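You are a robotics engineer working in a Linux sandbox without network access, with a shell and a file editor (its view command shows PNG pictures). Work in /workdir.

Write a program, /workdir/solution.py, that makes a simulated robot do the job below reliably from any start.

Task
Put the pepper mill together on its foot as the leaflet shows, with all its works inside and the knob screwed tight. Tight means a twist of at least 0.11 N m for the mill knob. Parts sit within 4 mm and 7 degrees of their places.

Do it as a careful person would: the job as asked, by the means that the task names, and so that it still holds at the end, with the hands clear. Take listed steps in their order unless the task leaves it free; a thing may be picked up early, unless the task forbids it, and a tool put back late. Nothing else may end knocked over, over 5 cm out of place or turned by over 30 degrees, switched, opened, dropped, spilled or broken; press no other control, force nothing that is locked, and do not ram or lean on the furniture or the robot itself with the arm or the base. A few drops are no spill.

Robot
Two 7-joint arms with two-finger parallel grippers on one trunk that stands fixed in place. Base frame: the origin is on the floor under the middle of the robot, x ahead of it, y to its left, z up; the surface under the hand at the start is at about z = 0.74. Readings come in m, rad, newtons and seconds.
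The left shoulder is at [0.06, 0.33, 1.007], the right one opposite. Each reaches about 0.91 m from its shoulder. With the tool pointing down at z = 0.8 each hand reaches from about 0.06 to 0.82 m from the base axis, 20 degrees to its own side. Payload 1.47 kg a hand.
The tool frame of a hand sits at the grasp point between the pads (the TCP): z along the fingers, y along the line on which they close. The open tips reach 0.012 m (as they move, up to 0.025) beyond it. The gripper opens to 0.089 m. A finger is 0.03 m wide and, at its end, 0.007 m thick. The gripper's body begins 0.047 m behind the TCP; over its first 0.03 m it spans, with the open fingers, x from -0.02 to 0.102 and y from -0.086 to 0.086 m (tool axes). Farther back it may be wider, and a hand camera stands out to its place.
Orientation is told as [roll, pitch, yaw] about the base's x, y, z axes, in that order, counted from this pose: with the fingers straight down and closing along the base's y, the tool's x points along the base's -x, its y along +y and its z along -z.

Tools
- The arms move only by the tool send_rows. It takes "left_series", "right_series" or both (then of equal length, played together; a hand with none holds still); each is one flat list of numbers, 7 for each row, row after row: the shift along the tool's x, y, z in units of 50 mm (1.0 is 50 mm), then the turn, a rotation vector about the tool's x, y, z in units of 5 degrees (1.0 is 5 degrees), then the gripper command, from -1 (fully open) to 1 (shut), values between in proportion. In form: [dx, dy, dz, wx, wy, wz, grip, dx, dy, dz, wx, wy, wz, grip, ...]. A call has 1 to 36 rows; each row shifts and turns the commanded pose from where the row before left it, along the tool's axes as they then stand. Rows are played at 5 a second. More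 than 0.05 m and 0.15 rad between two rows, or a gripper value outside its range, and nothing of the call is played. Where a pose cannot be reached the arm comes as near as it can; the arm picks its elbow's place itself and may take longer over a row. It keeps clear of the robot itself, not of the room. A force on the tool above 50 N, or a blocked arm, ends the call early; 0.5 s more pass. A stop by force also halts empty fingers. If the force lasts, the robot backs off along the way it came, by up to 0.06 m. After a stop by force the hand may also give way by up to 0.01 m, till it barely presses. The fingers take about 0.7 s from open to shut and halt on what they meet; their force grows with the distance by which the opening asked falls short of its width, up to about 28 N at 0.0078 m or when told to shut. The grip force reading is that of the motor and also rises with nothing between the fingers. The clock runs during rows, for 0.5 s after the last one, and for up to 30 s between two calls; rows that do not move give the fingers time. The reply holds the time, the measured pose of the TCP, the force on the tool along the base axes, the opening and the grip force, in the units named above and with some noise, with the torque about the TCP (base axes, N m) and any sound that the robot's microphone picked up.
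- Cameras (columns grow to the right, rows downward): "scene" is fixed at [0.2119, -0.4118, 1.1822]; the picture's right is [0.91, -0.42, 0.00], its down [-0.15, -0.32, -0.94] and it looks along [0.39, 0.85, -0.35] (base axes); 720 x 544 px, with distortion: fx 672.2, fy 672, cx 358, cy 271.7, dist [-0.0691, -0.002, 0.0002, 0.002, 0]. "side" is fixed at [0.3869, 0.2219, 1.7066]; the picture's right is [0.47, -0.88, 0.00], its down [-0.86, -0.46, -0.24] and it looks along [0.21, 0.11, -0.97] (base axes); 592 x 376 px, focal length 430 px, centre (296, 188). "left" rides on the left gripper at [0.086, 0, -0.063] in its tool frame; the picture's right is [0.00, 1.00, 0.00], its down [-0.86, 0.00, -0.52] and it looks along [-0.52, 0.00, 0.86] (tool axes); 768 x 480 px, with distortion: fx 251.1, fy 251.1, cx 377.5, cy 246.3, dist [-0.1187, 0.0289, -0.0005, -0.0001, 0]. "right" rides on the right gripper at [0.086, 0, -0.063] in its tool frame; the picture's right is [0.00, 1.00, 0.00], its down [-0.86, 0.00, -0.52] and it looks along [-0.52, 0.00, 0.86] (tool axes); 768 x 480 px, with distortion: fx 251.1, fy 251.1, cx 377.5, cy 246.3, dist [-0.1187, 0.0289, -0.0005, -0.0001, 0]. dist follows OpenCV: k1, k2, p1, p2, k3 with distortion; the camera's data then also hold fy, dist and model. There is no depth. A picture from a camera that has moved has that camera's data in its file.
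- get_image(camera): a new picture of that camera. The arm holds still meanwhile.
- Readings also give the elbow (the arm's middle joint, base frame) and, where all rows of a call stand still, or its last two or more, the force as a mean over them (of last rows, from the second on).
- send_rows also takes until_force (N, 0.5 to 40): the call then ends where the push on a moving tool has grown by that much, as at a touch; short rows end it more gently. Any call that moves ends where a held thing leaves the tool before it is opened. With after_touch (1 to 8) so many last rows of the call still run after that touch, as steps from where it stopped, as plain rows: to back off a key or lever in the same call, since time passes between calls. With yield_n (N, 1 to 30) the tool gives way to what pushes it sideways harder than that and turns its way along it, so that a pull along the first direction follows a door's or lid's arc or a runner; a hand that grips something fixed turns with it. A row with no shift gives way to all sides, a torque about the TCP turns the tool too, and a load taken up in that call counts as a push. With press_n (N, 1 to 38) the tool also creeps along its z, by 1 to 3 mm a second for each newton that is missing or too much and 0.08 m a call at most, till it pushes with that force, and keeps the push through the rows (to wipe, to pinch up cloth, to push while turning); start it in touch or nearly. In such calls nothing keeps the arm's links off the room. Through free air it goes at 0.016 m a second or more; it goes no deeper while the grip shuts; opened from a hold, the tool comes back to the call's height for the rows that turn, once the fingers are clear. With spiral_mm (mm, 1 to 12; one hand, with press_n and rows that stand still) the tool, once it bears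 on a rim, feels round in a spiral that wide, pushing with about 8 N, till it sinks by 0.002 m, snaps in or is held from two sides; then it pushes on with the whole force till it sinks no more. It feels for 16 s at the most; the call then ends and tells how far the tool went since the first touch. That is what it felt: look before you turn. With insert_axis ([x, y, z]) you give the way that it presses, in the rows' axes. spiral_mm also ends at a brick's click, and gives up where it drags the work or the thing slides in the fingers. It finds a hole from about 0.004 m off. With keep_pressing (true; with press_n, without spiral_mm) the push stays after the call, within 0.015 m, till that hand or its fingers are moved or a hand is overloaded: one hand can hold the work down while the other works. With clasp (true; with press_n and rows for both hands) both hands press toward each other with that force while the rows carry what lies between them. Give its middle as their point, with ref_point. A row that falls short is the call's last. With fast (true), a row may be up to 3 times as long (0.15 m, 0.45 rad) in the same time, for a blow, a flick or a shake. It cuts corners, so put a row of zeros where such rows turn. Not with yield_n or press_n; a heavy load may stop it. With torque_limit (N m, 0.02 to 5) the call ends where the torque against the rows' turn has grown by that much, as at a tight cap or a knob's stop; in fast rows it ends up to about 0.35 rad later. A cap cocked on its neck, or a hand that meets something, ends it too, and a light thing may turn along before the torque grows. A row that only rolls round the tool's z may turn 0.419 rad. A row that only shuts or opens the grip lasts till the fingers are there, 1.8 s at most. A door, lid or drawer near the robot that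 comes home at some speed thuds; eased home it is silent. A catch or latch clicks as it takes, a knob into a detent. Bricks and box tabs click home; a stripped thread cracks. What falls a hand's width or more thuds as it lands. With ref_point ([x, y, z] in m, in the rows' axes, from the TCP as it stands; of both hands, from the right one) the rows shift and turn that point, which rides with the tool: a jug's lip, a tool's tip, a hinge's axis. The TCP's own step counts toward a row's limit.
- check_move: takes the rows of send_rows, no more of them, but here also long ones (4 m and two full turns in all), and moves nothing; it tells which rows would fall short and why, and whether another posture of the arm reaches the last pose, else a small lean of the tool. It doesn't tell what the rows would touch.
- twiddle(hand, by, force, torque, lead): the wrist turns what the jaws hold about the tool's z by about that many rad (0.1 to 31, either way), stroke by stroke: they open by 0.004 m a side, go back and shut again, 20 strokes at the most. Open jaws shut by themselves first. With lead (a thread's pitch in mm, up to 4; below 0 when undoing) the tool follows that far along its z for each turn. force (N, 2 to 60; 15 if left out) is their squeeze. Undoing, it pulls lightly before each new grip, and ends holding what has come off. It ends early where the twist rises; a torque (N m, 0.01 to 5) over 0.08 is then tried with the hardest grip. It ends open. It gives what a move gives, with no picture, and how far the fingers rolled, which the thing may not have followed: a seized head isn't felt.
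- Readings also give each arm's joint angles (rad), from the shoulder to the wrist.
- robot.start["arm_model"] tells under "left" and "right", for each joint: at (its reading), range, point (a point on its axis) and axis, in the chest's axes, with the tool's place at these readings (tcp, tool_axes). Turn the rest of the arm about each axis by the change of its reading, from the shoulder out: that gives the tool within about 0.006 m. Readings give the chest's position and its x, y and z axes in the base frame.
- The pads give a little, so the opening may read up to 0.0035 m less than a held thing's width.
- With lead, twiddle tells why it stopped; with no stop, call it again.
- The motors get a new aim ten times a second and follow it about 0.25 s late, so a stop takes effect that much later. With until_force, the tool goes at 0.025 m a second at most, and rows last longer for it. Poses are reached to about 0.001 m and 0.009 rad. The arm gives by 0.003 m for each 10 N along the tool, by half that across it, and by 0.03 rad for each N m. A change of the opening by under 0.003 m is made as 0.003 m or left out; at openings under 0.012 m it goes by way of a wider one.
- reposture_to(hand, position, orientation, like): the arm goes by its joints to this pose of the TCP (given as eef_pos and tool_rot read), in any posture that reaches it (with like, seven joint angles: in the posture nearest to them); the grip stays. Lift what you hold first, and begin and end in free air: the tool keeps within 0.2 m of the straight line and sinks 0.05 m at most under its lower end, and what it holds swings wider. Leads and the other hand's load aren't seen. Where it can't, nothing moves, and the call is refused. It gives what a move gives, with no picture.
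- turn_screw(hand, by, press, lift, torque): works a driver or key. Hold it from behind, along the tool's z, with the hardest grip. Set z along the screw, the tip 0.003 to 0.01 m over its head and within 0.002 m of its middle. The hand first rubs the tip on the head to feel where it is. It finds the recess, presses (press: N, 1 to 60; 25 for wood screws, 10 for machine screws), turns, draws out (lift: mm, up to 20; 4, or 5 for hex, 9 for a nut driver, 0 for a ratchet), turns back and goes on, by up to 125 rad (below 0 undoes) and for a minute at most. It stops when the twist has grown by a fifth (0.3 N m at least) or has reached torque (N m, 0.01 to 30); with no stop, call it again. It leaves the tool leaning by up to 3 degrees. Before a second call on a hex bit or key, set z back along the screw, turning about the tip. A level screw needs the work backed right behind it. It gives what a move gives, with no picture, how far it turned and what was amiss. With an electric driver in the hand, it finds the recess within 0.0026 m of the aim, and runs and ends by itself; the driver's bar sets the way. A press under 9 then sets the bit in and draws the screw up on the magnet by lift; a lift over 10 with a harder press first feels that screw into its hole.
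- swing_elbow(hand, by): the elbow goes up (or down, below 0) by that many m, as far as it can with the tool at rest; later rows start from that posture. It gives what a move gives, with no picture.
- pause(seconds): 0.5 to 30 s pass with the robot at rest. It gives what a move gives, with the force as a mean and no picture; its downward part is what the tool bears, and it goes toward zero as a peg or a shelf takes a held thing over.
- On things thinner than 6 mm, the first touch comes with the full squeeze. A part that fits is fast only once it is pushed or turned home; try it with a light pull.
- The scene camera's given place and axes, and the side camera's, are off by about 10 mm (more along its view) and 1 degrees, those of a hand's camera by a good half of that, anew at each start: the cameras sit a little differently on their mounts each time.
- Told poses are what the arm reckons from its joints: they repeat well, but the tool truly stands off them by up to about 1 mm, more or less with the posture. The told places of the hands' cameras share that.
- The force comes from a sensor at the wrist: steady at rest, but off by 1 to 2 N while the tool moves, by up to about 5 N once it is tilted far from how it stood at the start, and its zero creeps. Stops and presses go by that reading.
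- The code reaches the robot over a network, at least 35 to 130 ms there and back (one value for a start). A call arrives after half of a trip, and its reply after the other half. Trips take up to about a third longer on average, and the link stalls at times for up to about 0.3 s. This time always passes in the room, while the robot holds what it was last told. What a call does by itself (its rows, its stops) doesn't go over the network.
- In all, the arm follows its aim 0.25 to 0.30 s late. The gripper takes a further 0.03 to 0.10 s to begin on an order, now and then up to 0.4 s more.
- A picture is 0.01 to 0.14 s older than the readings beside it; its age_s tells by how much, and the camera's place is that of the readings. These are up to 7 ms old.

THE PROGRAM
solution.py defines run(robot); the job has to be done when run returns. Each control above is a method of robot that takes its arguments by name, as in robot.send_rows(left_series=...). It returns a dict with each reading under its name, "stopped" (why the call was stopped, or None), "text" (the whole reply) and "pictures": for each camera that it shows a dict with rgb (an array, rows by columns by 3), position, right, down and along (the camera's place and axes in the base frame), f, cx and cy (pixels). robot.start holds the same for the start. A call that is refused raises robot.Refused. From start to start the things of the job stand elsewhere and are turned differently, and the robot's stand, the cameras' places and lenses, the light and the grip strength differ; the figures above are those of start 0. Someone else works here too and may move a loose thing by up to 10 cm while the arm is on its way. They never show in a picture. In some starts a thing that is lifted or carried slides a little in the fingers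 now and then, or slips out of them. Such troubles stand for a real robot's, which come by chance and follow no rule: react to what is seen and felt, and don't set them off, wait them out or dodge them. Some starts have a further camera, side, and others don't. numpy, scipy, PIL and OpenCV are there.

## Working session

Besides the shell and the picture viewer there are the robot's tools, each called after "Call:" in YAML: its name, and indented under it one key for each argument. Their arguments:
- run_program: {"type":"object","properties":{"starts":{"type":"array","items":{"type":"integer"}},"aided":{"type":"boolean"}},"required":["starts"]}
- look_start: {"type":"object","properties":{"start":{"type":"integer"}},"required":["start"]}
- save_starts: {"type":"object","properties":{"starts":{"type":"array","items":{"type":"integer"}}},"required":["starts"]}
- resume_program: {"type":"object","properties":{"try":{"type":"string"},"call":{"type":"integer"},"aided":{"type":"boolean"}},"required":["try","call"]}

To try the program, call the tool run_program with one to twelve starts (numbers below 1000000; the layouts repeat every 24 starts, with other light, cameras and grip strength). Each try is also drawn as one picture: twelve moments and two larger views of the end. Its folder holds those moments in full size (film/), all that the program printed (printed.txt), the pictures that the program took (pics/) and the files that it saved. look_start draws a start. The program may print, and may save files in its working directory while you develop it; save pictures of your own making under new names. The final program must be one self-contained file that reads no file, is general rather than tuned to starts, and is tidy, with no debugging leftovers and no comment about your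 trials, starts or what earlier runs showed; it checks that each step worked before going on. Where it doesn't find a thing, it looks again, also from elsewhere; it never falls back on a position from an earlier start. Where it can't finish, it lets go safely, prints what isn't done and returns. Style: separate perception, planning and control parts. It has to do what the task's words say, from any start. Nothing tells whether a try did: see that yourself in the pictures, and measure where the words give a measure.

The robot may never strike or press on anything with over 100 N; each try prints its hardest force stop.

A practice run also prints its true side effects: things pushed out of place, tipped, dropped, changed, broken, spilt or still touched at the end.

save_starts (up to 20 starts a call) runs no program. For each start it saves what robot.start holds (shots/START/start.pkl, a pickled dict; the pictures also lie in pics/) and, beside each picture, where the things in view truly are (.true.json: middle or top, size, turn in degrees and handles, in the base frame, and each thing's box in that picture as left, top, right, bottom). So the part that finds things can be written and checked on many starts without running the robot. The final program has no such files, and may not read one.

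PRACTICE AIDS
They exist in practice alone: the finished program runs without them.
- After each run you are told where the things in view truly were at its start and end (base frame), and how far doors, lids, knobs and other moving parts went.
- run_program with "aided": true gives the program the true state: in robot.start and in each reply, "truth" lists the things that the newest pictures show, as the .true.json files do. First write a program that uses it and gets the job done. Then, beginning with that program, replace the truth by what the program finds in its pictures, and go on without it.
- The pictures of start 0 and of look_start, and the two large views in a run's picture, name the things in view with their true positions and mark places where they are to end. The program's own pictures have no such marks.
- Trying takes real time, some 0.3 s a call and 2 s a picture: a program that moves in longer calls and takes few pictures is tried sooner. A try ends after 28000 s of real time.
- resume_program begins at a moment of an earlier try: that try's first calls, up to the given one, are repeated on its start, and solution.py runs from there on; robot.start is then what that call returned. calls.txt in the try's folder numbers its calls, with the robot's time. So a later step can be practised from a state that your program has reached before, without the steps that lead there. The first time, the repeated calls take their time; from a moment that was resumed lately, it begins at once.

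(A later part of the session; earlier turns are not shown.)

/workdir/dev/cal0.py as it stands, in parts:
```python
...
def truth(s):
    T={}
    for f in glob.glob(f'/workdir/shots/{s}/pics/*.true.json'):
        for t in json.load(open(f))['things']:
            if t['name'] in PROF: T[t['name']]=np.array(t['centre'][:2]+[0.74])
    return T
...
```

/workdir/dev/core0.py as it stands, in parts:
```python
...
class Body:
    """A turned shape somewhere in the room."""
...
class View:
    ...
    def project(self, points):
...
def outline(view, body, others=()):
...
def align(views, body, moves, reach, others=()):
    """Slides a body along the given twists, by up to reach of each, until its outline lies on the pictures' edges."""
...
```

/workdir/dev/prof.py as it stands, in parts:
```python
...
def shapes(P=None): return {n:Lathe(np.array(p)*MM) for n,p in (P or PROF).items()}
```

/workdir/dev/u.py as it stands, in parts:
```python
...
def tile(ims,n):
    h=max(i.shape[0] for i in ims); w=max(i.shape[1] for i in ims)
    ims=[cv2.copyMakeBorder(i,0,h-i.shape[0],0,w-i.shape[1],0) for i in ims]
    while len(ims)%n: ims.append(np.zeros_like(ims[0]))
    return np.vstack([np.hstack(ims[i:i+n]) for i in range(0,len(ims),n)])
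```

```bash
cd /workdir; cat dev/core0.py dev/prof.py
```

```text
import numpy as np, cv2
from functools import cached_property
from scipy.spatial.transform import Rotation
from scipy.optimize import least_squares
MM=1e-3
UP=np.array([0.,0.,1.])
def unit(v): return v/np.linalg.norm(v,axis=-1,keepdims=True)
def turn(v): return Rotation.from_rotvec(v).as_matrix()

class Lathe:
    """A turned shape: closed (radius, height) profiles, each listed counter-clockwise."""
    def __init__(self, *profiles):
        self.profiles=[np.asarray(p,float) for p in profiles]
        self.start=np.vstack(self.profiles)
        self.end=np.vstack([np.roll(p,-1,0) for p in self.profiles])
        self.before=np.vstack([np.roll(p,1,0) for p in self.profiles])
        self.normal=unit((self.end-self.start)[:,::-1]*[1,-1])
        self.normal_before=unit((self.start-self.before)[:,::-1]*[1,-1])
        self.radius,self.height=self.start.max(0)

    def contour(self, eye, spacing):
        """Points and tangents of the outlines and creases that face an eye, in the shape's frame."""
        far,bearing=np.hypot(*eye[:2]),np.arctan2(eye[1],eye[0])
        points,tangents=[np.zeros((0,3))],[np.zeros((0,3))]
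        for a,b,n,m in zip(self.start,self.end,self.normal,self.normal_before):
            if a[0]>0:
                count=int(np.clip(2*np.pi*a[0]/spacing,16,96))
                phi=(np.arange(count)+0.5)*2*np.pi/count
                sight=np.stack([far*np.cos(phi)-a[0],np.full(count,eye[2]-a[1])],1)
                front,front_before=sight@n>0,sight@m>0
                phi=phi[(front!=front_before)|(front&(n@m<0.5))]+bearing
                c,s=np.cos(phi),np.sin(phi)
                points.append(np.stack([a[0]*c,a[0]*s,np.full(len(c),a[1])],1))
                tangents.append(np.stack([-s,c,0*c],1))
            reach=n@a-n[1]*eye[2]
            if a[0]+b[0]>0 and abs(reach)<abs(n[0])*far:
                count=max(1,round(np.linalg.norm(b-a)/spacing))
                along=a+(b-a)*((np.arange(count)+0.5)/count)[:,None]
                for phi in bearing+np.array([-1,1])*np.arccos(reach/(n[0]*far)):
                    lift=np.array([[np.cos(phi),np.sin(phi),0],[0,0,1]])
                    points.append(along@lift)
                    tangents.append(np.tile(unit(b-a)@lift,(count,1)))
        return np.vstack(points),np.vstack(tangents)

    def hits(self, points, ways, skip=0.0):
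        """How far rays go before they meet the shape (inf for a miss), and the segment they meet."""
        (nr,nz),level=self.normal.T,(self.normal*self.start).sum(1)
        p,w=points[:,:,None],ways[:,:,None]
        rest,fall=level-nz*p[:,2],-nz*w[:,2]
        a=nr**2*(w[:,0]**2+w[:,1]**2)-fall**2
        b=nr**2*(p[:,0]*w[:,0]+p[:,1]*w[:,1])-rest*fall
        c=nr**2*(p[:,0]**2+p[:,1]**2)-rest**2
        span=self.end-self.start
        best=np.full(a.shape,np.inf)
        with np.errstate(all='ignore'):
            root=np.where(nr==0,0,np.sqrt(b*b-a*c))
            for t in ((-b-root)/a,(-b+root)/a):
                r=np.hypot(p[:,0]+t*w[:,0],p[:,1]+t*w[:,1])-self.start[:,0]
                z=p[:,2]+t*w[:,2]-self.start[:,1]
                share=(r*span[:,0]+z*span[:,1])/(span**2).sum(1)
                met=(t>skip)&(share>=0)&(share<=1)&(np.abs(r*nr+z*nz)<1e-6)
                best=np.where(met&(t<best),t,best)
        return best.min(1),best.argmin(1)

class Body:
    """A turned shape somewhere in the room."""
    def __init__(self, shape, origin, axes=np.eye(3)):
        self.shape,self.origin,self.axes=shape,np.array(origin,float),axes
    @property
    def middle(self): return self.origin+self.axes[:,2]*self.shape.height/2
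    def moved(self, twist):
        spin=turn(twist[3:])
        return Body(self.shape,self.middle+twist[:3]+spin@(self.origin-self.middle),spin@self.axes)
    def hides(self, points, eye):
        sight=eye-points
        distance,_=self.shape.hits((points-self.origin)@self.axes,unit(sight)@self.axes,skip=1.5*MM)
        return distance<np.linalg.norm(sight,axis=1)

def sample(image, pixels):
    pixels=np.asarray(pixels,np.float32)
    flat=pixels.reshape(-1,2); pad=-len(flat)%512
    grid=np.vstack([flat,np.zeros((pad+512,2),np.float32)]).reshape(-1,512,2)
    out=cv2.remap(image,grid,None,cv2.INTER_LINEAR)
    return out.reshape(-1,*image.shape[2:])[:len(flat)].reshape(pixels.shape[:-1]+image.shape[2:])

class View:
    def __init__(self, picture, mount=np.zeros(6)):
        self.rgb=picture['rgb']
        self.told_eye=np.array(picture['position'],float)
        self.told_axes=Rotation.from_matrix(np.array([picture['right'],picture['down'],picture['along']]).T).as_matrix()
        self.lens=np.array([[picture['f'],0,picture['cx']],[0,picture.get('fy',picture['f']),picture['cy']],[0,0,1]])
        self.distortion=np.array(picture.get('dist',np.zeros(5)),float)
        self.set_mount(mount)
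    def set_mount(self, mount):
        self.eye=self.told_eye+self.told_axes@mount[:3]
        self.axes=self.told_axes@turn(mount[3:])
    def project(self, points):
        local=(points-self.eye)@self.axes
        depth=np.maximum(local[...,2],1e-4)
        x,y=np.clip(local[...,0]/depth,-9,9),np.clip(local[...,1]/depth,-9,9)
        k1,k2,p1,p2,k3=self.distortion
        r2=x*x+y*y
        gain=1+r2*(k1+r2*(k2+r2*k3))
        bent=np.stack([x*gain+2*p1*x*y+p2*(r2+2*x*x),y*gain+p1*(r2+2*y*y)+2*p2*x*y],-1)
        return bent*self.lens.diagonal()[:2]+self.lens[:2,2]
    def rays(self, pixels):
        flat=cv2.undistortPointsIter(np.reshape(pixels,(-1,1,2)).astype(float),self.lens,self.distortion,None,None,(cv2.TERM_CRITERIA_COUNT,20,0))[:,0]
        return unit(np.c_[flat,np.ones(len(flat))]@self.axes.T)
    @cached_property
    def tone(self): return np.log(cv2.GaussianBlur(self.rgb.astype(np.float32),(0,0),0.7)+16)
    @cached_property
    def gradients(self):
        gx,gy=(cv2.Sobel(self.tone,cv2.CV_32F,*order,scale=1/8) for order in ((1,0),(0,1)))
        return np.dstack([(gx*gx).mean(2),(gx*gy).mean(2),(gy*gy).mean(2)])
    @cached_property
    def clear(self):
        m=np.zeros(self.rgb.shape[:2],np.float32); m[4:-4,4:-4]=1; return m
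    def edge(self, pixels, normals):
        """Strength of the edges at pixels that run across the given normals."""
        xx,xy,yy=np.moveaxis(sample(self.gradients,pixels),-1,0)
        nx,ny=np.moveaxis(normals,-1,0)
        return np.sqrt(np.maximum((nx*nx-ny*ny)*(xx-yy)+4*nx*ny*xy,0))

def outline(view, body, others=()):
    spacing=2*np.linalg.norm(body.middle-view.eye)/view.lens[0,0]
    points,tangents=body.shape.contour((view.eye-body.origin)@body.axes,spacing)
    points,tangents=points@body.axes.T+body.origin,tangents@body.axes.T
    seen=sample(view.clear,view.project(points))>0.5
    for other in (body,*others):
        seen[seen]=~other.hides(points[seen],view.eye)
    points,tangents=points[seen],tangents[seen]
    pixels=view.project(points)
    normals=unit((view.project(points+1e-4*tangents)-pixels)[:,::-1]*[1,-1])
    return points,pixels,normals

def shifts(view, body, points, moves):
    flow=moves[:,None,:3]+np.cross(moves[:,None,3:],points-body.middle)
    return (view.project(points+1e-4*flow)-view.project(points))/1e-4

def nearest_edges(view,pixels,normals,width):
    steps=np.arange(-3,3.01,0.25)
    strength=view.edge(pixels[:,None]+normals[:,None]*steps[:,None],normals[:,None])
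    strength=cv2.GaussianBlur(strength,(5,1),1.2) if len(pixels) else strength
    inner=strength[:,1:-1]
    peak=(inner>strength[:,:-2])&(inner>=strength[:,2:])
    best=(inner*peak*np.exp(-0.5*(steps[1:-1]/width)**2)).argmax(1)+1
    rows=np.arange(len(pixels))
    low,top,high=(strength[rows,best+k] for k in (-1,0,1))
    offset=steps[best]+0.25*np.clip((low-high)/np.minimum(2*(low-2*top+high),-1e-9),-0.5,0.5)
    return offset,peak[rows,best-1]*top**2/(top**2+0.025**2)

def align(views, body, moves, reach, others=()):
    """Slides a body along the given twists, by up to reach of each, until its outline lies on the pictures' edges."""
    moves=np.asarray(moves,float)*np.reshape(reach,(-1,1))
    seen=[(v,*outline(v,body,others)) for v in views]
    seen=[(v,pixels,normals,shifts(v,body,points,moves)) for v,points,pixels,normals in seen if len(points)>5]
    if not seen: return body,0.0,0
    travel=np.max([np.linalg.norm(s,axis=2).mean(1) for *_,s in seen],0)
    grid=np.stack(np.meshgrid(*[np.linspace(-1,1,2*int(np.ceil(min(t,20)))+1) for t in travel]),-1).reshape(-1,len(moves))
    score=0
    for v,pixels,normals,s in seen:
        e=v.edge(pixels+np.tensordot(grid,s,1),normals)
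        score=score+(e/(e+0.05)).sum(1)
    total=grid[np.argmax(score)]
    body=body.moved(total@moves)
    for width in (1.5,1.0,0.8,0.8):
        rows,gaps,weights=[],[],[]
        for v,*_ in seen:
            points,pixels,normals=outline(v,body,others)
            offset,weight=nearest_edges(v,pixels,normals,width)
            rows.append((shifts(v,body,points,moves)*normals).sum(2).T); gaps.append(offset); weights.append(weight)
        rows,gaps,weights=np.vstack(rows),np.hstack(gaps),np.hstack(weights)
        step=np.zeros(len(moves))
        for _ in range(4):
            trust=weights*np.exp(-0.5*((gaps-rows@step)/width)**2)
            step=np.linalg.solve((rows.T*trust)@rows+np.eye(len(moves)),(rows.T*trust)@gaps-total)
        total=total+step
        body=body.moved(step@moves)
    return body,float(trust.mean()) if len(trust) else 0.0,len(trust)
from core0 import *
def ring(ri,ro,h): return [(ri,0),(ro,0),(ro,h),(ri,h)]
PROF={
'mill foot':[(0,0),(26,0),(29,5),(28.5,9),(25,17),(27.5,24),(27.5,30),(17,30),(17,20),(11,20),(6,34),(3,34),(3,175),(0,175)],
'ring burr':ring(12,16,18),'mill spring':ring(4.5,7,16),'shaft guide':ring(3.7,15.5,9),'maple band':ring(17,28.3,12),
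'mill barrel':[(17,0),(26.5,0),(27.5,5),(23,20),(21,38),(22.5,56),(25,64),(25,70),(17,70)],
'mill collar':[(9,0),(16,0),(16,6),(25.3,6),(25.3,16),(9,16)],'drive disc':ring(4,14,8),
'mill head':[(15,0),(22,0),(26.5,7),(28.3,17),(26,27),(20,34),(12,38),(4,38),(4,9),(15,9)],
'brass spacer':ring(3.7,10,8),'mill knob':[(0,0),(8,0),(8,3),(11,4),(11,15),(8,19.5),(0,19.5)]}
def shapes(P=None): return {n:Lathe(np.array(p)*MM) for n,p in (P or PROF).items()}
```

```bash
cd /workdir; cat dev/lib0.py dev/kin0.py dev/u.py dev/cal0.py
```

```text
import numpy as np, cv2, pickle
from scipy.spatial.transform import Rotation as Rot
R0=np.diag([-1.,1.,-1.])
def rpy(r,p,y): return Rot.from_euler('xyz',[r,p,y]).as_matrix()@R0
def rad(d): return np.radians(d)
class Arm:
    def __init__(s,robot,name):
        s.robot=robot; s.name=name; s.grip=-1.; s.last=robot.start
    def pose(s):
        return np.array(s.last[s.name+'_eef_pos']), rpy(*s.last[s.name+'_tool_rot'])
    def rows(s,p1,R1,grip=None,step=0.04,astep=0.12):
        p0,Ra=s.pose(); p1=np.array(p1,float)
        if R1 is None: R1=Ra
        rv=Rot.from_matrix(Ra.T@R1).as_rotvec()
        n=max(1,int(np.ceil(max(np.linalg.norm(p1-p0)/step,np.linalg.norm(rv)/astep))))
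        out=[];R=Ra
        if grip is not None: s.grip=grip
        for i in range(n):
            d=R.T@(p1-p0)/n
            out.append(list(d/0.05)+list(np.degrees(rv/n)/5)+[s.grip])
            R=R@Rot.from_rotvec(rv/n).as_matrix()
        return out
    def send(s,rows,**kw):
        for i in range(0,len(rows),36):
            s.last=s.robot.send_rows(**{s.name+'_series':[float(v) for r in rows[i:i+36] for v in r]},**kw)
            if s.last['stopped']: print('STOPPED',s.last['stopped']); break
        return s.last
    def go(s,p,R=None,grip=None,step=0.04,astep=0.12,**kw):
        r=s.send(s.rows(p,R,grip,step,astep),**kw)
        q,Rq=s.pose()
        e=np.linalg.norm(q-p); a=0 if R is None else np.degrees(Rot.from_matrix(Rq.T@R).magnitude())
        if e>0.002 or a>1: print('go',np.round(p,3),'err mm',np.round((q-p)*1e3,1),'deg',round(a,1))
        return r
    def setgrip(s,g,n=1):
        s.grip=g; return s.send([[0,0,0,0,0,0,g]]*n)
LOG=[]
def snap(robot,A,tag,cam=None):
    cam=cam or A.name
    r=robot.get_image(camera=cam)
    LOG.append(dict(tag=tag,pic=r['pictures'][cam],pose=A.pose(),arm=A.name,truth=r.get('truth'),read={k:v for k,v in A.last.items() if k not in('pictures','text')}))
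    pickle.dump(LOG,open('log.pkl','wb'))
    return r
def tip(gap): return 0.012+np.sqrt(0.055**2-(gap/2-0.0089)**2)-0.04204
def gcmd(gap): return float(np.clip(1-2*gap/0.0888,-1,1))
out=open('out.txt','w')
def pr(*a): print(*a,file=out,flush=True)
def brief(r,side='left'):
    o='right' if side=='left' else 'left'
    return ' | '.join(l for l in r['text'].split('\n') if not l.startswith((o,'chest',side+'_elbow','truth',side+'_joint',side+'_gripper_f',side+' joints',side+'_contact')))[:900]
def eul(R): return [float(v) for v in Rot.from_matrix(R@R0).as_euler('xyz')]
def tr(robot,n):
    r=robot.get_image(camera='scene')
    for t in r['truth']:
        if t['name']==n: return t['centre'],t['yaw'],t['tilt']
import numpy as np
from scipy.spatial.transform import Rotation as Rot
def skew(a): return np.array([[0,-a[2],a[1]],[a[2],0,-a[0]],[-a[1],a[0],0]])
class Kin:
    def __init__(s,start,side):
        m=start['arm_model'][side]
        C=np.array(start['chest axes']).T; o=np.array(start['chest position'])
        s.q0=np.array(m['at']); s.lim=np.array(m['range'])
        s.pt=np.array(m['point'])@C.T+o; s.ax=np.array(m['axis'])@C.T; s.ax/=np.linalg.norm(s.ax,axis=1)[:,None]
        s.tcp=C@m['tcp']+o; s.Rt=Rot.from_matrix(C@np.array(m['tool_axes']).T).as_matrix()
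        s.K=[skew(a) for a in s.ax]; s.K2=[k@k for k in s.K]
    def fk(s,q):
        R=np.eye(3); t=np.zeros(3); P=np.empty((7,3)); A=np.empty((7,3))
        for i in range(7):
            P[i]=R@s.pt[i]+t; A[i]=R@s.ax[i]
            d=q[i]-s.q0[i]; R=R@(np.eye(3)+np.sin(d)*s.K[i]+(1-np.cos(d))*s.K2[i]); t=P[i]-R@s.pt[i]
        return R@s.tcp+t,R@s.Rt,P,A
    def ik(s,q,p,Rg,w=np.ones(7),n=30):
        q=np.array(q,float)
        for _ in range(n):
            x,R,P,A=s.fk(q)
            e=np.r_[p-x,Rot.from_matrix(Rg@R.T).as_rotvec()*0.3]
            if e@e<1e-9: break
            J=np.vstack([np.cross(A,x-P).T,A.T*0.3])
            q=np.clip(q+w*(J.T@np.linalg.solve((J*w)@J.T+1e-4*np.eye(6),e)),s.lim[:,0],s.lim[:,1])
        return q,np.linalg.norm(e)
    def line(s,q,p,Rg,n=20,**k):
        x,R,_,_=s.fk(q); rv=Rot.from_matrix(R.T@Rg).as_rotvec()
        for f in np.arange(1,n+1)/n:
            q,e=s.ik(q,x+(p-x)*f,R@Rot.from_rotvec(rv*f).as_matrix(),**k)
        return q,e
import cv2,numpy as np,pickle,glob,json
from scipy.spatial.transform import Rotation as Rot
R0=np.diag([-1.,1.,-1.])
def rpy(r,p,y): return Rot.from_euler('xyz',[r,p,y]).as_matrix()@R0
def proj(pic,P):
    P=np.asarray(P,float); M=np.array([pic['right'],pic['down'],pic['along']])
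    q=(P-np.array(pic['position']))@M.T
    x=q[...,0]/q[...,2]; y=q[...,1]/q[...,2]
    k1,k2,p1,p2,k3=pic.get('dist',[0]*5); r2=x*x+y*y; d=1+r2*(k1+r2*(k2+r2*k3))
    u=x*d+2*p1*x*y+p2*(r2+2*x*x); v=y*d+p1*(r2+2*y*y)+2*p2*x*y
    return np.stack([pic['cx']+pic['f']*u,pic['cy']+pic.get('fy',pic['f'])*v],-1)
def rect(pic,o,a,b,ra,rb,s=4,grid=10,gain=1.3):
    A,B=np.meshgrid(np.arange(ra[0]*s,ra[1]*s)/s,np.arange(rb[0]*s,rb[1]*s)/s)
    P=o+A[...,None]*a*1e-3+B[...,None]*b*1e-3
    uv=proj(pic,P).astype(np.float32)
    im=cv2.remap(pic['rgb'][:,:,::-1].copy(),uv[...,0],uv[...,1],cv2.INTER_CUBIC)
    im=np.clip(im*gain,0,255).astype(np.uint8); ov=im.copy()
    if grid:
      for g in range(-300,300,grid):
        c=(0,0,255) if g%50==0 else (255,200,0)
        if ra[0]<=g<ra[1]: cv2.line(ov,((g-ra[0])*s,0),((g-ra[0])*s,9999),c,1)
        if rb[0]<=g<rb[1]: cv2.line(ov,(0,(g-rb[0])*s),(9999,(g-rb[0])*s),c,1)
      im=cv2.addWeighted(im,.65,ov,.35,0)
      for g in range(-300,300,grid*2):
        if ra[0]<=g<ra[1]: cv2.putText(im,str(g),((g-ra[0])*s,12),0,.4,(0,0,255))
        if rb[0]<=g<rb[1]: cv2.putText(im,str(g),(0,(g-rb[0])*s),0,.4,(0,0,255))
    return im
def tile(ims,n):
    h=max(i.shape[0] for i in ims); w=max(i.shape[1] for i in ims)
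    ims=[cv2.copyMakeBorder(i,0,h-i.shape[0],0,w-i.shape[1],0) for i in ims]
    while len(ims)%n: ims.append(np.zeros_like(ims[0]))
    return np.vstack([np.hstack(ims[i:i+n]) for i in range(0,len(ims),n)])
import sys,pickle,json,glob; sys.path.insert(0,'/workdir/dev')
from prof import *
np.set_printoptions(precision=2,suppress=True,linewidth=160)
def truth(s):
    T={}
    for f in glob.glob(f'/workdir/shots/{s}/pics/*.true.json'):
        for t in json.load(open(f))['things']:
            if t['name'] in PROF: T[t['name']]=np.array(t['centre'][:2]+[0.74])
    return T
def calibrate(views,T,S,names=None,rounds=3,intr=False):
    mount=np.zeros(6); pos={n:T[n].copy() for n in T}; N=list(T)
    for rnd in range(rounds):
        obs=[]
        for i,v in enumerate(views):
            v.set_mount(mount)
            for k,n in enumerate(N):
                if names and n not in names[i]: continue
                b=Body(S[n],pos[n]); d=b.middle-v.eye; uv=v.project(b.middle)
                if not(60<uv[0]<700 and 30<uv[1]<400) or np.linalg.norm(d)>0.45 or n=='mill foot':continue
                a=unit(np.cross(d,v.axes[:,1])); c=unit(np.cross(d,a))
                b2,sup,cnt=align([v],b,[np.r_[a,0,0,0],np.r_[c,0,0,0]],[0.012 if rnd==0 else 0.003]*2)
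                if sup>0.45: obs.append((i,k,v.project(b2.middle),sup))
        def res(x):
            for v in views: v.set_mount(x[:6])
            r=[views[i].project(np.r_[x[7+2*k:9+2*k],x[6]+S[N[k]].height/2])-uv for i,k,uv,s in obs]
            return np.r_[np.ravel(r),(x[6]-0.74)/0.002,(x[7:]-np.ravel([T[n][:2] for n in N]))/0.02]
        x0=np.r_[mount,0.74,np.ravel([pos[n][:2] for n in N])]
        o=least_squares(res,x0,loss='soft_l1',f_scale=0.4,x_scale=1e-3)
        x=o.x; mount=x[:6]; pos={n:np.r_[x[7+2*k:9+2*k],x[6]] for k,n in enumerate(N)}
        r=res(x)[:2*len(obs)].reshape(-1,2)
        print('obs',len(obs),'mount mm',mount[:3]*1e3,'deg',np.degrees(mount[3:]),'z0 %.1f'%(x[6]*1e3),'med px %.2f'%np.median(np.linalg.norm(r,axis=1)))
    print('pos err',*[(pos[n]-T[n])[:2]*1e3 for n in N if n!='mill foot'])
    for i in range(len(views)):
        m=[j for j,o_ in enumerate(obs) if o_[0]==i]
        if m and intr: print(' view',i,len(m),'mean',np.median(r[m],0),'spread',np.median(np.abs(r[m]-np.median(r[m],0)),0))
    return mount,pos
if __name__=='__main__':
    L=[l for l in pickle.load(open('/workdir/runs/011_start2/log.pkl','rb')) if l['tag']=='survey']
    views=[View(l['pic']) for l in L]
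    calibrate(views,truth(2),shapes(),intr=True)
    L=pickle.load(open('/workdir/runs/004_start1/log.pkl','rb'))+[l for l in pickle.load(open('/workdir/runs/005_start1/log.pkl','rb')) if l['arm']=='left']
    m,pos=calibrate([View(l['pic']) for l in L],truth(1),shapes()); pickle.dump((m,pos),open('/workdir/dev/cal1.pkl','wb'))
```

```bash
cd /workdir; cat > dev/ov.py <<'EOF'
import sys,pickle,json,glob; sys.path.insert(0,'/workdir/dev')
from prof import *
from u import tile
def overlay(view,bodies,centre,half=0.04,size=300,gain=1.4,draw=True):
    uv=view.project(centre); r=half*view.lens[0,0]/np.dot(centre-view.eye,view.axes[:,2])
    s=size/(2*r)
    M=np.array([[s,0,size/2-s*uv[0]],[0,s,size/2-s*uv[1]]])
    im=cv2.warpAffine(view.rgb[:,:,::-1].copy(),M,(size,size),flags=cv2.INTER_CUBIC)
    im=np.clip(255*(im/255.*gain)**0.8,0,255).astype(np.uint8)
    if draw:
      for b in bodies:
        p,px,n=outline(view,b,[o for o in bodies if o is not b])
        for q in px@M[:,:2].T+M[:,2]: cv2.circle(im,(int(round(q[0]*16)),int(round(q[1]*16))),14,(255,255,0),-1,cv2.LINE_AA,4)
    return im
EOF
python3 - <<'EOF'
import pickle,numpy as np
for r in ['004_start1','005_start1','006_start1','008_start1','009_start1','011_start2']:
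    L=pickle.load(open(f'/workdir/runs/{r}/log.pkl','rb'))
    print(r,[(l['tag']) for l in L])
EOF
cat shots/1/pics/*left*.true.json | head -c 1500
```

```text
004_start1 ['mill head near', 'mill collar near', 'maple band near', 'shaft guide near', 'drive disc near', 'mill spring near', 'brass spacer near', 'ring burr near', 'mill knob near', 'mill barrel near', 'foot top', 'foot low']
005_start1 ['grip open', 'grip shut', 'grip shut front', 'grip front 0.6', 'own 0.6', 'grip front 0.2', 'own 0.2', 'grip front -0.2', 'own -0.2', 'grip front -0.6', 'own -0.6', 'grip front -1', 'own -1', 'maple band near', 'shaft guide near', 'drive disc near', 'mill spring near', 'brass spacer near', 'mill barrel near']
006_start1 ['ring burr open', 'ring burr shut', 'ring burr lifted', 'ring burr over', 'ring burr down', 'ring burr placed', 'mill spring open', 'mill spring shut', 'mill spring lifted', 'mill spring over', 'mill spring down', 'mill spring placed', 'shaft guide open', 'shaft guide shut', 'shaft guide lifted', 'shaft guide over', 'shaft guide down', 'shaft guide placed', 'maple band open', 'maple band shut', 'maple band lifted', 'maple band over', 'maple band down', 'maple band placed', 'mill barrel open', 'mill barrel shut', 'mill barrel lifted', 'mill barrel over', 'mill barrel down', 'mill barrel placed', 'mill collar open', 'mill collar shut', 'mill collar lifted', 'mill collar over', 'mill collar down', 'mill collar placed', 'drive disc open', 'drive disc shut', 'drive disc lifted', 'drive disc over', 'drive disc down', 'drive disc placed', 'mill head open', 'mill head shut', 'mill head lifted', 'mill head over', 'mill head down', 'mill head placed', 'brass spacer open', 'brass spacer shut', 'brass spacer lifted', 'brass spacer over', 'brass spacer down', 'brass spacer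 placed']
008_start1 ['brass spacer shut', 'brass spacer over', 'mill knob shut', 'mill knob over']
009_start1 ['hold']
011_start2 ['survey', 'survey', 'survey', 'survey', 'survey', 'survey', 'survey', 'survey', 'survey', 'foot held', 'hover']
{"time_s": 0.0, "things": [{"name": "mill foot", "centre": [0.532, 0.23, 0.827], "size": [0.058, 0.058, 0.175], "yaw": 71.0, "tilt": 0, "foot_top_z": [0.74, 0.915], "box": [169, 185, 256, 259]}, {"name": "ring burr", "centre": [0.722, 0.357, 0.749], "size": [0.032, 0.032, 0.018], "yaw": -155.0, "tilt": 0, "foot_top_z": [0.74, 0.758], "box": [314, 282, 331, 298]}, {"name": "mill spring", "centre": [0.59, 0.01, 0.748], "size": [0.014, 0.014, 0.016], "yaw": 41.0, "tilt": 0, "foot_top_z": [0.74, 0.756], "box": [135, 229, 147, 239]}, {"name": "shaft guide", "centre": [0.581, 0.08, 0.744], "size": [0.031, 0.031, 0.009], "yaw": 31.0, "tilt": 0, "foot_top_z": [0.74, 0.749], "box": [163, 220, 181, 237]}, {"name": "maple band", "centre": [0.626, 0.288, 0.746], "size": [0.057, 0.057, 0.012], "yaw": -43.0, "tilt": 0, "foot_top_z": [0.74, 0.752], "box": [265, 235, 296, 263]}, {"name": "mill barrel", "centre": [0.529, -0.016, 0.775], "size": [0.055, 0.055, 0.07], "yaw": 94.0, "tilt": 0, "foot_top_z": [0.74, 0.81], "box": [60, 189, 132, 232]}, {"name": "mill collar", "centre": [0.537, 0.335, 0.748], "size": [0.051, 0.051, 0.016], "yaw": -92.0, "tilt": 0, "foot_top_z": [0.74, 0.756], "box": [281, 190, 312, 220]}, {"name": "drive disc", "centre": [0.665, 0.161, 0.744], "size": [0.028, 0.028, 0.008], "yaw": -91.0, "tilt": 0, "foot_top_z": [0.74, 0.748], "box": [217, 259, 232, 271]}, {"name": "mill head", "centre": [0.575, 0.435, 0.759], "size": [0.057, 0.057, 0.038], "yaw": -138.0, "tilt": 0, 
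```

View /workdir/start0/pics/000_scene.png

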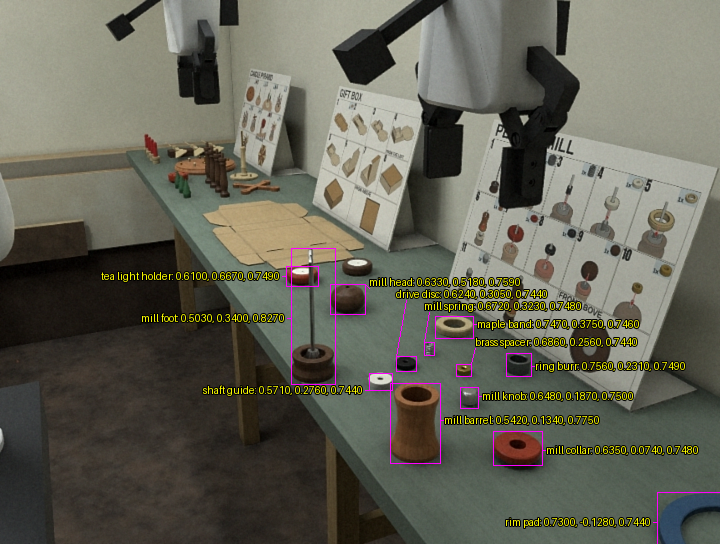

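```bash
cd /workdir; cat > /tmp/a.py <<'EOF'
import sys; sys.path.insert(0,'/workdir/dev')
from ov import *
from cal0 import truth
mount,pos=pickle.load(open('dev/cal1.pkl','rb'))
T=truth(1); S=shapes()
L=pickle.load(open('runs/006_start1/log.pkl','rb'))
ims=[]
for l in L:
    if l['tag'].endswith(' open'):
        n=l['tag'][:-5]; v=View(l['pic'],mount)
        b=Body(S[n],T[n])
        b,s,c=align([v],b,np.eye(6)[:3],[0.004,0.004,0.003])
        print(n,(b.origin-T[n])*1e3,s)
        h=max(S[n].radius,S[n].height/2)*1.45
        ims+= [overlay(v,[b],b.middle,h,250,draw=False),overlay(v,[b],b.middle,h,250)]
cv2.imwrite('/tmp/o.png',tile(ims,6))
EOF
python3 /tmp/a.py
```

```text
ring burr [1.12 1.11 0.23] 0.6113351481027636
mill spring [-0.36 -9.55 -3.49] 0.5457914522531282
shaft guide [-1.18  0.14  0.16] 0.7029090830405127
maple band [ 2.15 -0.26  0.39] 0.5646044169890932
mill barrel [ 0.97 -3.89  0.62] 0.6761559944307733
mill collar [ 2.4  -0.43 -0.74] 0.6748662638242171
drive disc [ 0.68 -2.31 -0.16] 0.8212925490544453
mill head [-0.4   0.25  0.53] 0.6272263973224762
brass spacer [ 1.02 -1.28 -1.  ] 0.7506277252908238
```

View /tmp/o.png

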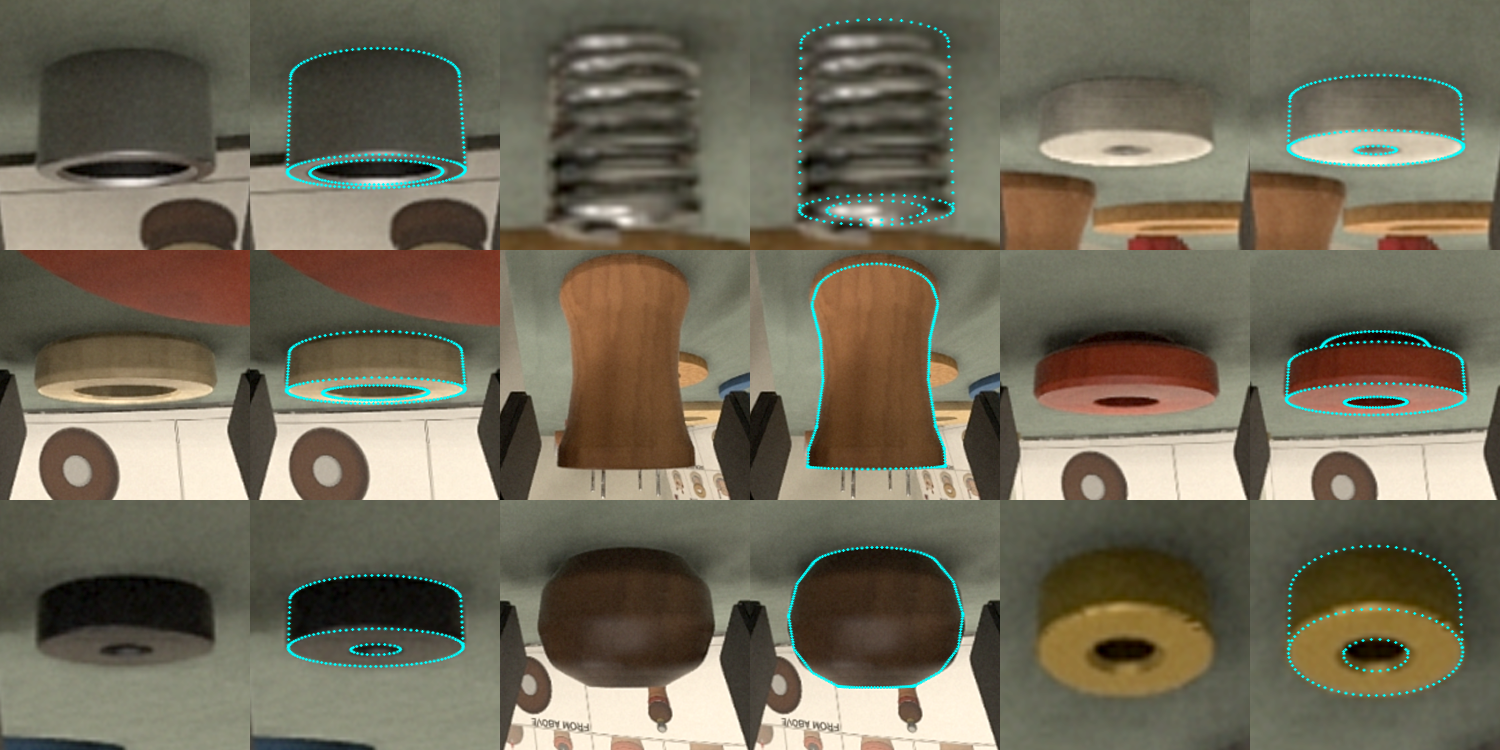

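```bash
cd /workdir; df -h . | tail -1; du -sh runs/*; ls runs/011_start2 runs/011_start2/pics | head -50; cat runs/011_start2/pics/*01_left.json | head -c 900; echo; head -5 runs/011_start2/calls.txt | cut -c1-200; python3 - <<'EOF'
import pickle,json,glob,numpy as np,collections
s=pickle.load(open('shots/0/start.pkl','rb'))
print(s['arm_model']['left']['range'],s['arm_model']['right']['range'])
print(s['arm_model']['left']['point'],s['arm_model']['left']['tcp'])
sz=collections.defaultdict(set); gaps=[]
for k in range(24):
    T={}
    for f in glob.glob(f'shots/{k}/pics/*.true.json'):
        for t in json.load(open(f))['things']: T[t['name'],tuple(t['centre'])]=t
    for t in T.values(): sz[t['name']].add(tuple(t['size'])+(t['tilt'],))
    P=[t for t in T.values() if t['name'].split()[0] in('mill','ring','shaft','maple','drive','brass')]
    g=min(np.hypot(*np.subtract(a['centre'][:2],b['centre'][:2]))-a['size'][0]/2-b['size'][0]/2 for a in P for b in P if a is not b)
    gaps.append((len(P),round(g*1e3)))
print(gaps)
for n,v in sz.items(): print(n,list(v)[:3])
EOF
```

```text
/dev/vda        252G  1.8G   80G   3% /
9.0M	runs/003_start1
24M	runs/004_start1
35M	runs/005_start1
133M	runs/006_start1
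3.5M	runs/007_start1
17M	runs/008_start1
13M	runs/009_start1
11M	runs/010_start1
38M	runs/011_start2
15M	runs/012_start2
runs/011_start2:
calls.txt
film
film.png
log.pkl
out.txt
pics
printed.txt
solution.py

runs/011_start2/pics:
000_left.json
000_left.png
000_right.json
000_right.png
000_scene.json
000_scene.png
000_side.json
000_side.png
007_left.json
007_left.png
013_left.json
013_left.png
019_left.json
019_left.png
025_left.json
025_left.png
031_left.json
031_left.png
037_left.json
037_left.png
043_left.json
043_left.png
049_left.json
049_left.png
055_left.json
055_left.png
066_left.json
066_left.png
074_scene.json
074_scene.png
077_left.json
077_left.png
086_scene.json
086_scene.png
088_scene.json
088_scene.png
094_scene.json
094_scene.png
095_scene.json

1 2.5 s send_rows
2 5.5 s send_rows
3 7.3 s send_rows
4 8.4 s send_rows
5 9.4 s send_rows
[[-3.05433, 3.05433], [-2.02458, 2.05949], [-3.05433, 3.05433], [-0.05236, 3.15905], [-3.05433, 3.05433], [-1.65806, 3.10669], [-3.05433, 3.05433]] [[-3.05433, 3.05433], [-2.02458, 2.05949], [-3.05433, 3.05433], [-0.05236, 3.15905], [-3.05433, 3.05433], [-1.65806, 3.10669], [-3.05433, 3.05433]]
[[0.06, 0.33, 0.0], [0.06, 0.33, 0.0], [0.0244, 0.2312, 0.2735], [0.0665, 0.2585, 0.2889], [0.3514, 0.4582, 0.3365], [0.3514, 0.4582, 0.3365], [0.4119, 0.5046, 0.2397]] [0.4126, 0.5045, 0.0899]
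[(11, 30), (11, 32), (11, 29), (11, 43), (11, 27), (11, 35), (11, 27), (11, 28), (11, 37), (11, 31), (11, 32), (11, 26), (11, 51), (11, 34), (11, 35), (11, 35), (11, 36), (11, 27), (11, 20), (11, 33), (11, 35), (11, 39), (11, 27), (11, 37)]
mill foot [(0.058, 0.058, 0.175, 0)]
ring burr [(0.032, 0.032, 0.018, 0)]
mill spring [(0.014, 0.014, 0.016, 0)]
shaft guide [(0.031, 0.031, 0.009, 0)]
maple band [(0.057, 0.057, 0.012, 0)]
mill barrel [(0.055, 0.055, 0.07, 0)]
mill collar [(0.051, 0.051, 0.016, 0)]
drive disc [(0.028, 0.028, 0.008, 0)]
mill head [(0.057, 0.057, 0.038, 0)]
brass spacer [(0.02, 0.02, 0.008, 0)]
mill knob [(0.022, 0.022, 0.02, 0)]
cork collar [(0.088, 0.088, 0.008, 0)]
clamp knob [(0.032, 0.032, 0.018, 0)]
rim pad [(0.136, 0.136, 0.008, 0)]
tea light holder [(0.057, 0.057, 0.019, 0)]
clamp ring [(0.184, 0.184, 0.012, 0)]
doughnut chuck leaflet [(0.42, 0.121, 0.295, 0)]
small tenoned bowl [(0.112, 0.112, 0.06, 0)]
pepper mill leaflet [(0.42, 0.121, 0.295, 0)]cat: 'runs/011_start2/pics/*01_left.json': No such file or directory
```

```bash
cd /workdir; cat > /tmp/a.py <<'EOF'
import sys; sys.path.insert(0,'/workdir/dev')
from ov import *
L=pickle.load(open('runs/011_start2/log.pkl','rb'))
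ims=[cv2.resize(l['pic']['rgb'][:,:,::-1],None,fx=0.66,fy=0.66,interpolation=cv2.INTER_AREA) for l in L[:9]]
for l in L[:9]: print(np.round(l['pose'][0],3),l['read']['left_tool_rot'],l['read']['left_joint angles'])
cv2.imwrite('/tmp/o.png',tile(ims,3))
EOF
python3 /tmp/a.py
```

```text
[0.66 0.5  1.  ] [0.0, -0.002, -0.526] [-0.44, 0.553, 0.246, 1.204, -0.129, 1.396, 2.409]
[0.661 0.28  1.   ] [0.002, 0.0, -0.782] [-0.19, 0.476, 0.375, 1.342, -0.175, 1.354, 2.543]
[0.639 0.05  1.   ] [-0.004, 0.0, -1.047] [0.19, 0.686, 0.461, 1.031, -0.284, 1.482, 2.677]
[0.62 0.05 1.  ] [-0.007, 0.352, -2.618] [0.075, 0.469, 0.646, 1.473, -0.648, 1.215, 1.384]
[0.621 0.28  0.998] [0.006, 0.349, 3.138] [-0.585, 0.072, 0.696, 2.002, -0.112, 0.74, 0.168]
[0.599 0.5   1.   ] [0.005, 0.347, -3.14] [-0.792, 0.082, 0.464, 1.97, 0.113, 0.771, -0.401]
[0.551 0.35  1.   ] [-0.003, -0.002, 1.922] [-0.628, 0.059, 0.604, 1.89, -0.04, 1.201, -1.232]
[0.55  0.3   0.999] [0.002, 0.0, -2.62] [-0.48, 0.059, 0.555, 1.888, -0.033, 1.201, 0.609]
[0.55 0.3  1.  ] [-0.003, -0.52, -1.222] [-0.56, -0.037, 0.41, 2.068, 0.602, 1.084, 1.485]
```

View /tmp/o.png

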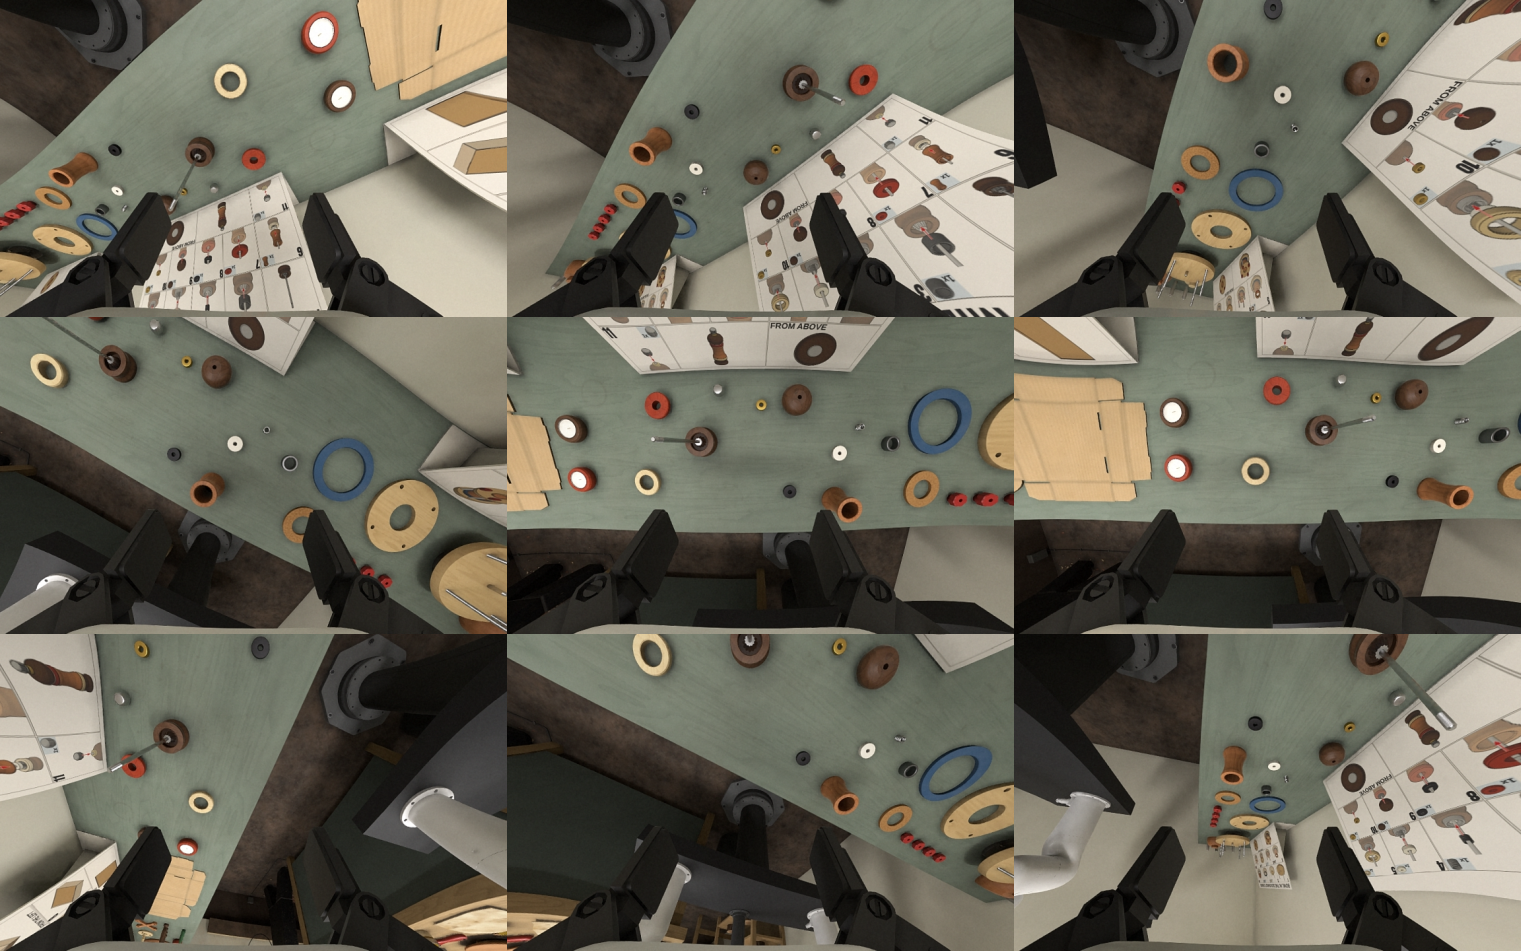

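```bash
cd /workdir; cat runs/011_start2/pics/007_left.json | head -c 700; echo; cat > /tmp/a.py <<'EOF'
import sys; sys.path.insert(0,'/workdir/dev')
from ov import *
import itertools
mount,pos=pickle.load(open('dev/cal1.pkl','rb'))
L=[l for l in pickle.load(open('runs/005_start1/log.pkl','rb')) if l['tag'] in('own 0.6','own -0.2','own -1')]
L+=[l for l in pickle.load(open('runs/006_start1/log.pkl','rb')) if l['tag'] in('mill spring over','drive disc over','mill head over')]
def tip(gap): return 0.012+np.sqrt(0.055**2-(gap/2-0.0089)**2)-0.04204
ims=[]
for l in L:
    v=View(l['pic'],mount if l['arm']=='left' else np.zeros(6)); p,R=l['pose']; g=l['read'][l['arm']+'_finger_gap']; print(l['arm'],g)
    im=np.clip(255*(v.rgb[:,:,::-1]/255.)**0.55,0,255).astype(np.uint8).copy()
    for s in(-1,1):
      for box in ([(-.015,.015),(g/2,g/2+.007),(tip(g)-.05,tip(g))],[(-.015,.015),(g/2,g/2+.013),(tip(g)-.05,tip(g)-.01)],[(-.018,.018),(g/2-.005,g/2+.042),(-.07,tip(g)-.04)]):
        c=np.array(list(itertools.product(*box)))*[1,s,1]
        px=v.project(c@R.T+p)
        cv2.polylines(im,[cv2.convexHull(px.astype(np.int32))],True,(255,255,0),1)
    ims.append(im)
cv2.imwrite('/tmp/o.png',tile(ims,2))
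EOF
python3 /tmp/a.py
```

```text
{"position": [0.5856, 0.5439, 1.0629], "right": [0.5019, 0.865, 0.0001], "down": [0.7394, -0.4291, 0.5188], "along": [0.4488, -0.2603, -0.8549], "f": 251.1, "cx": 377.5, "cy": 246.3, "fy": 251.1, "dist": [-0.1187, 0.0289, -0.0005, -0.0001, 0], "model": "radial", "age_s": 0.021}
left 0.0181
left 0.0529
left 0.0888
left 0.0137
left 0.0281
left 0.0562
```

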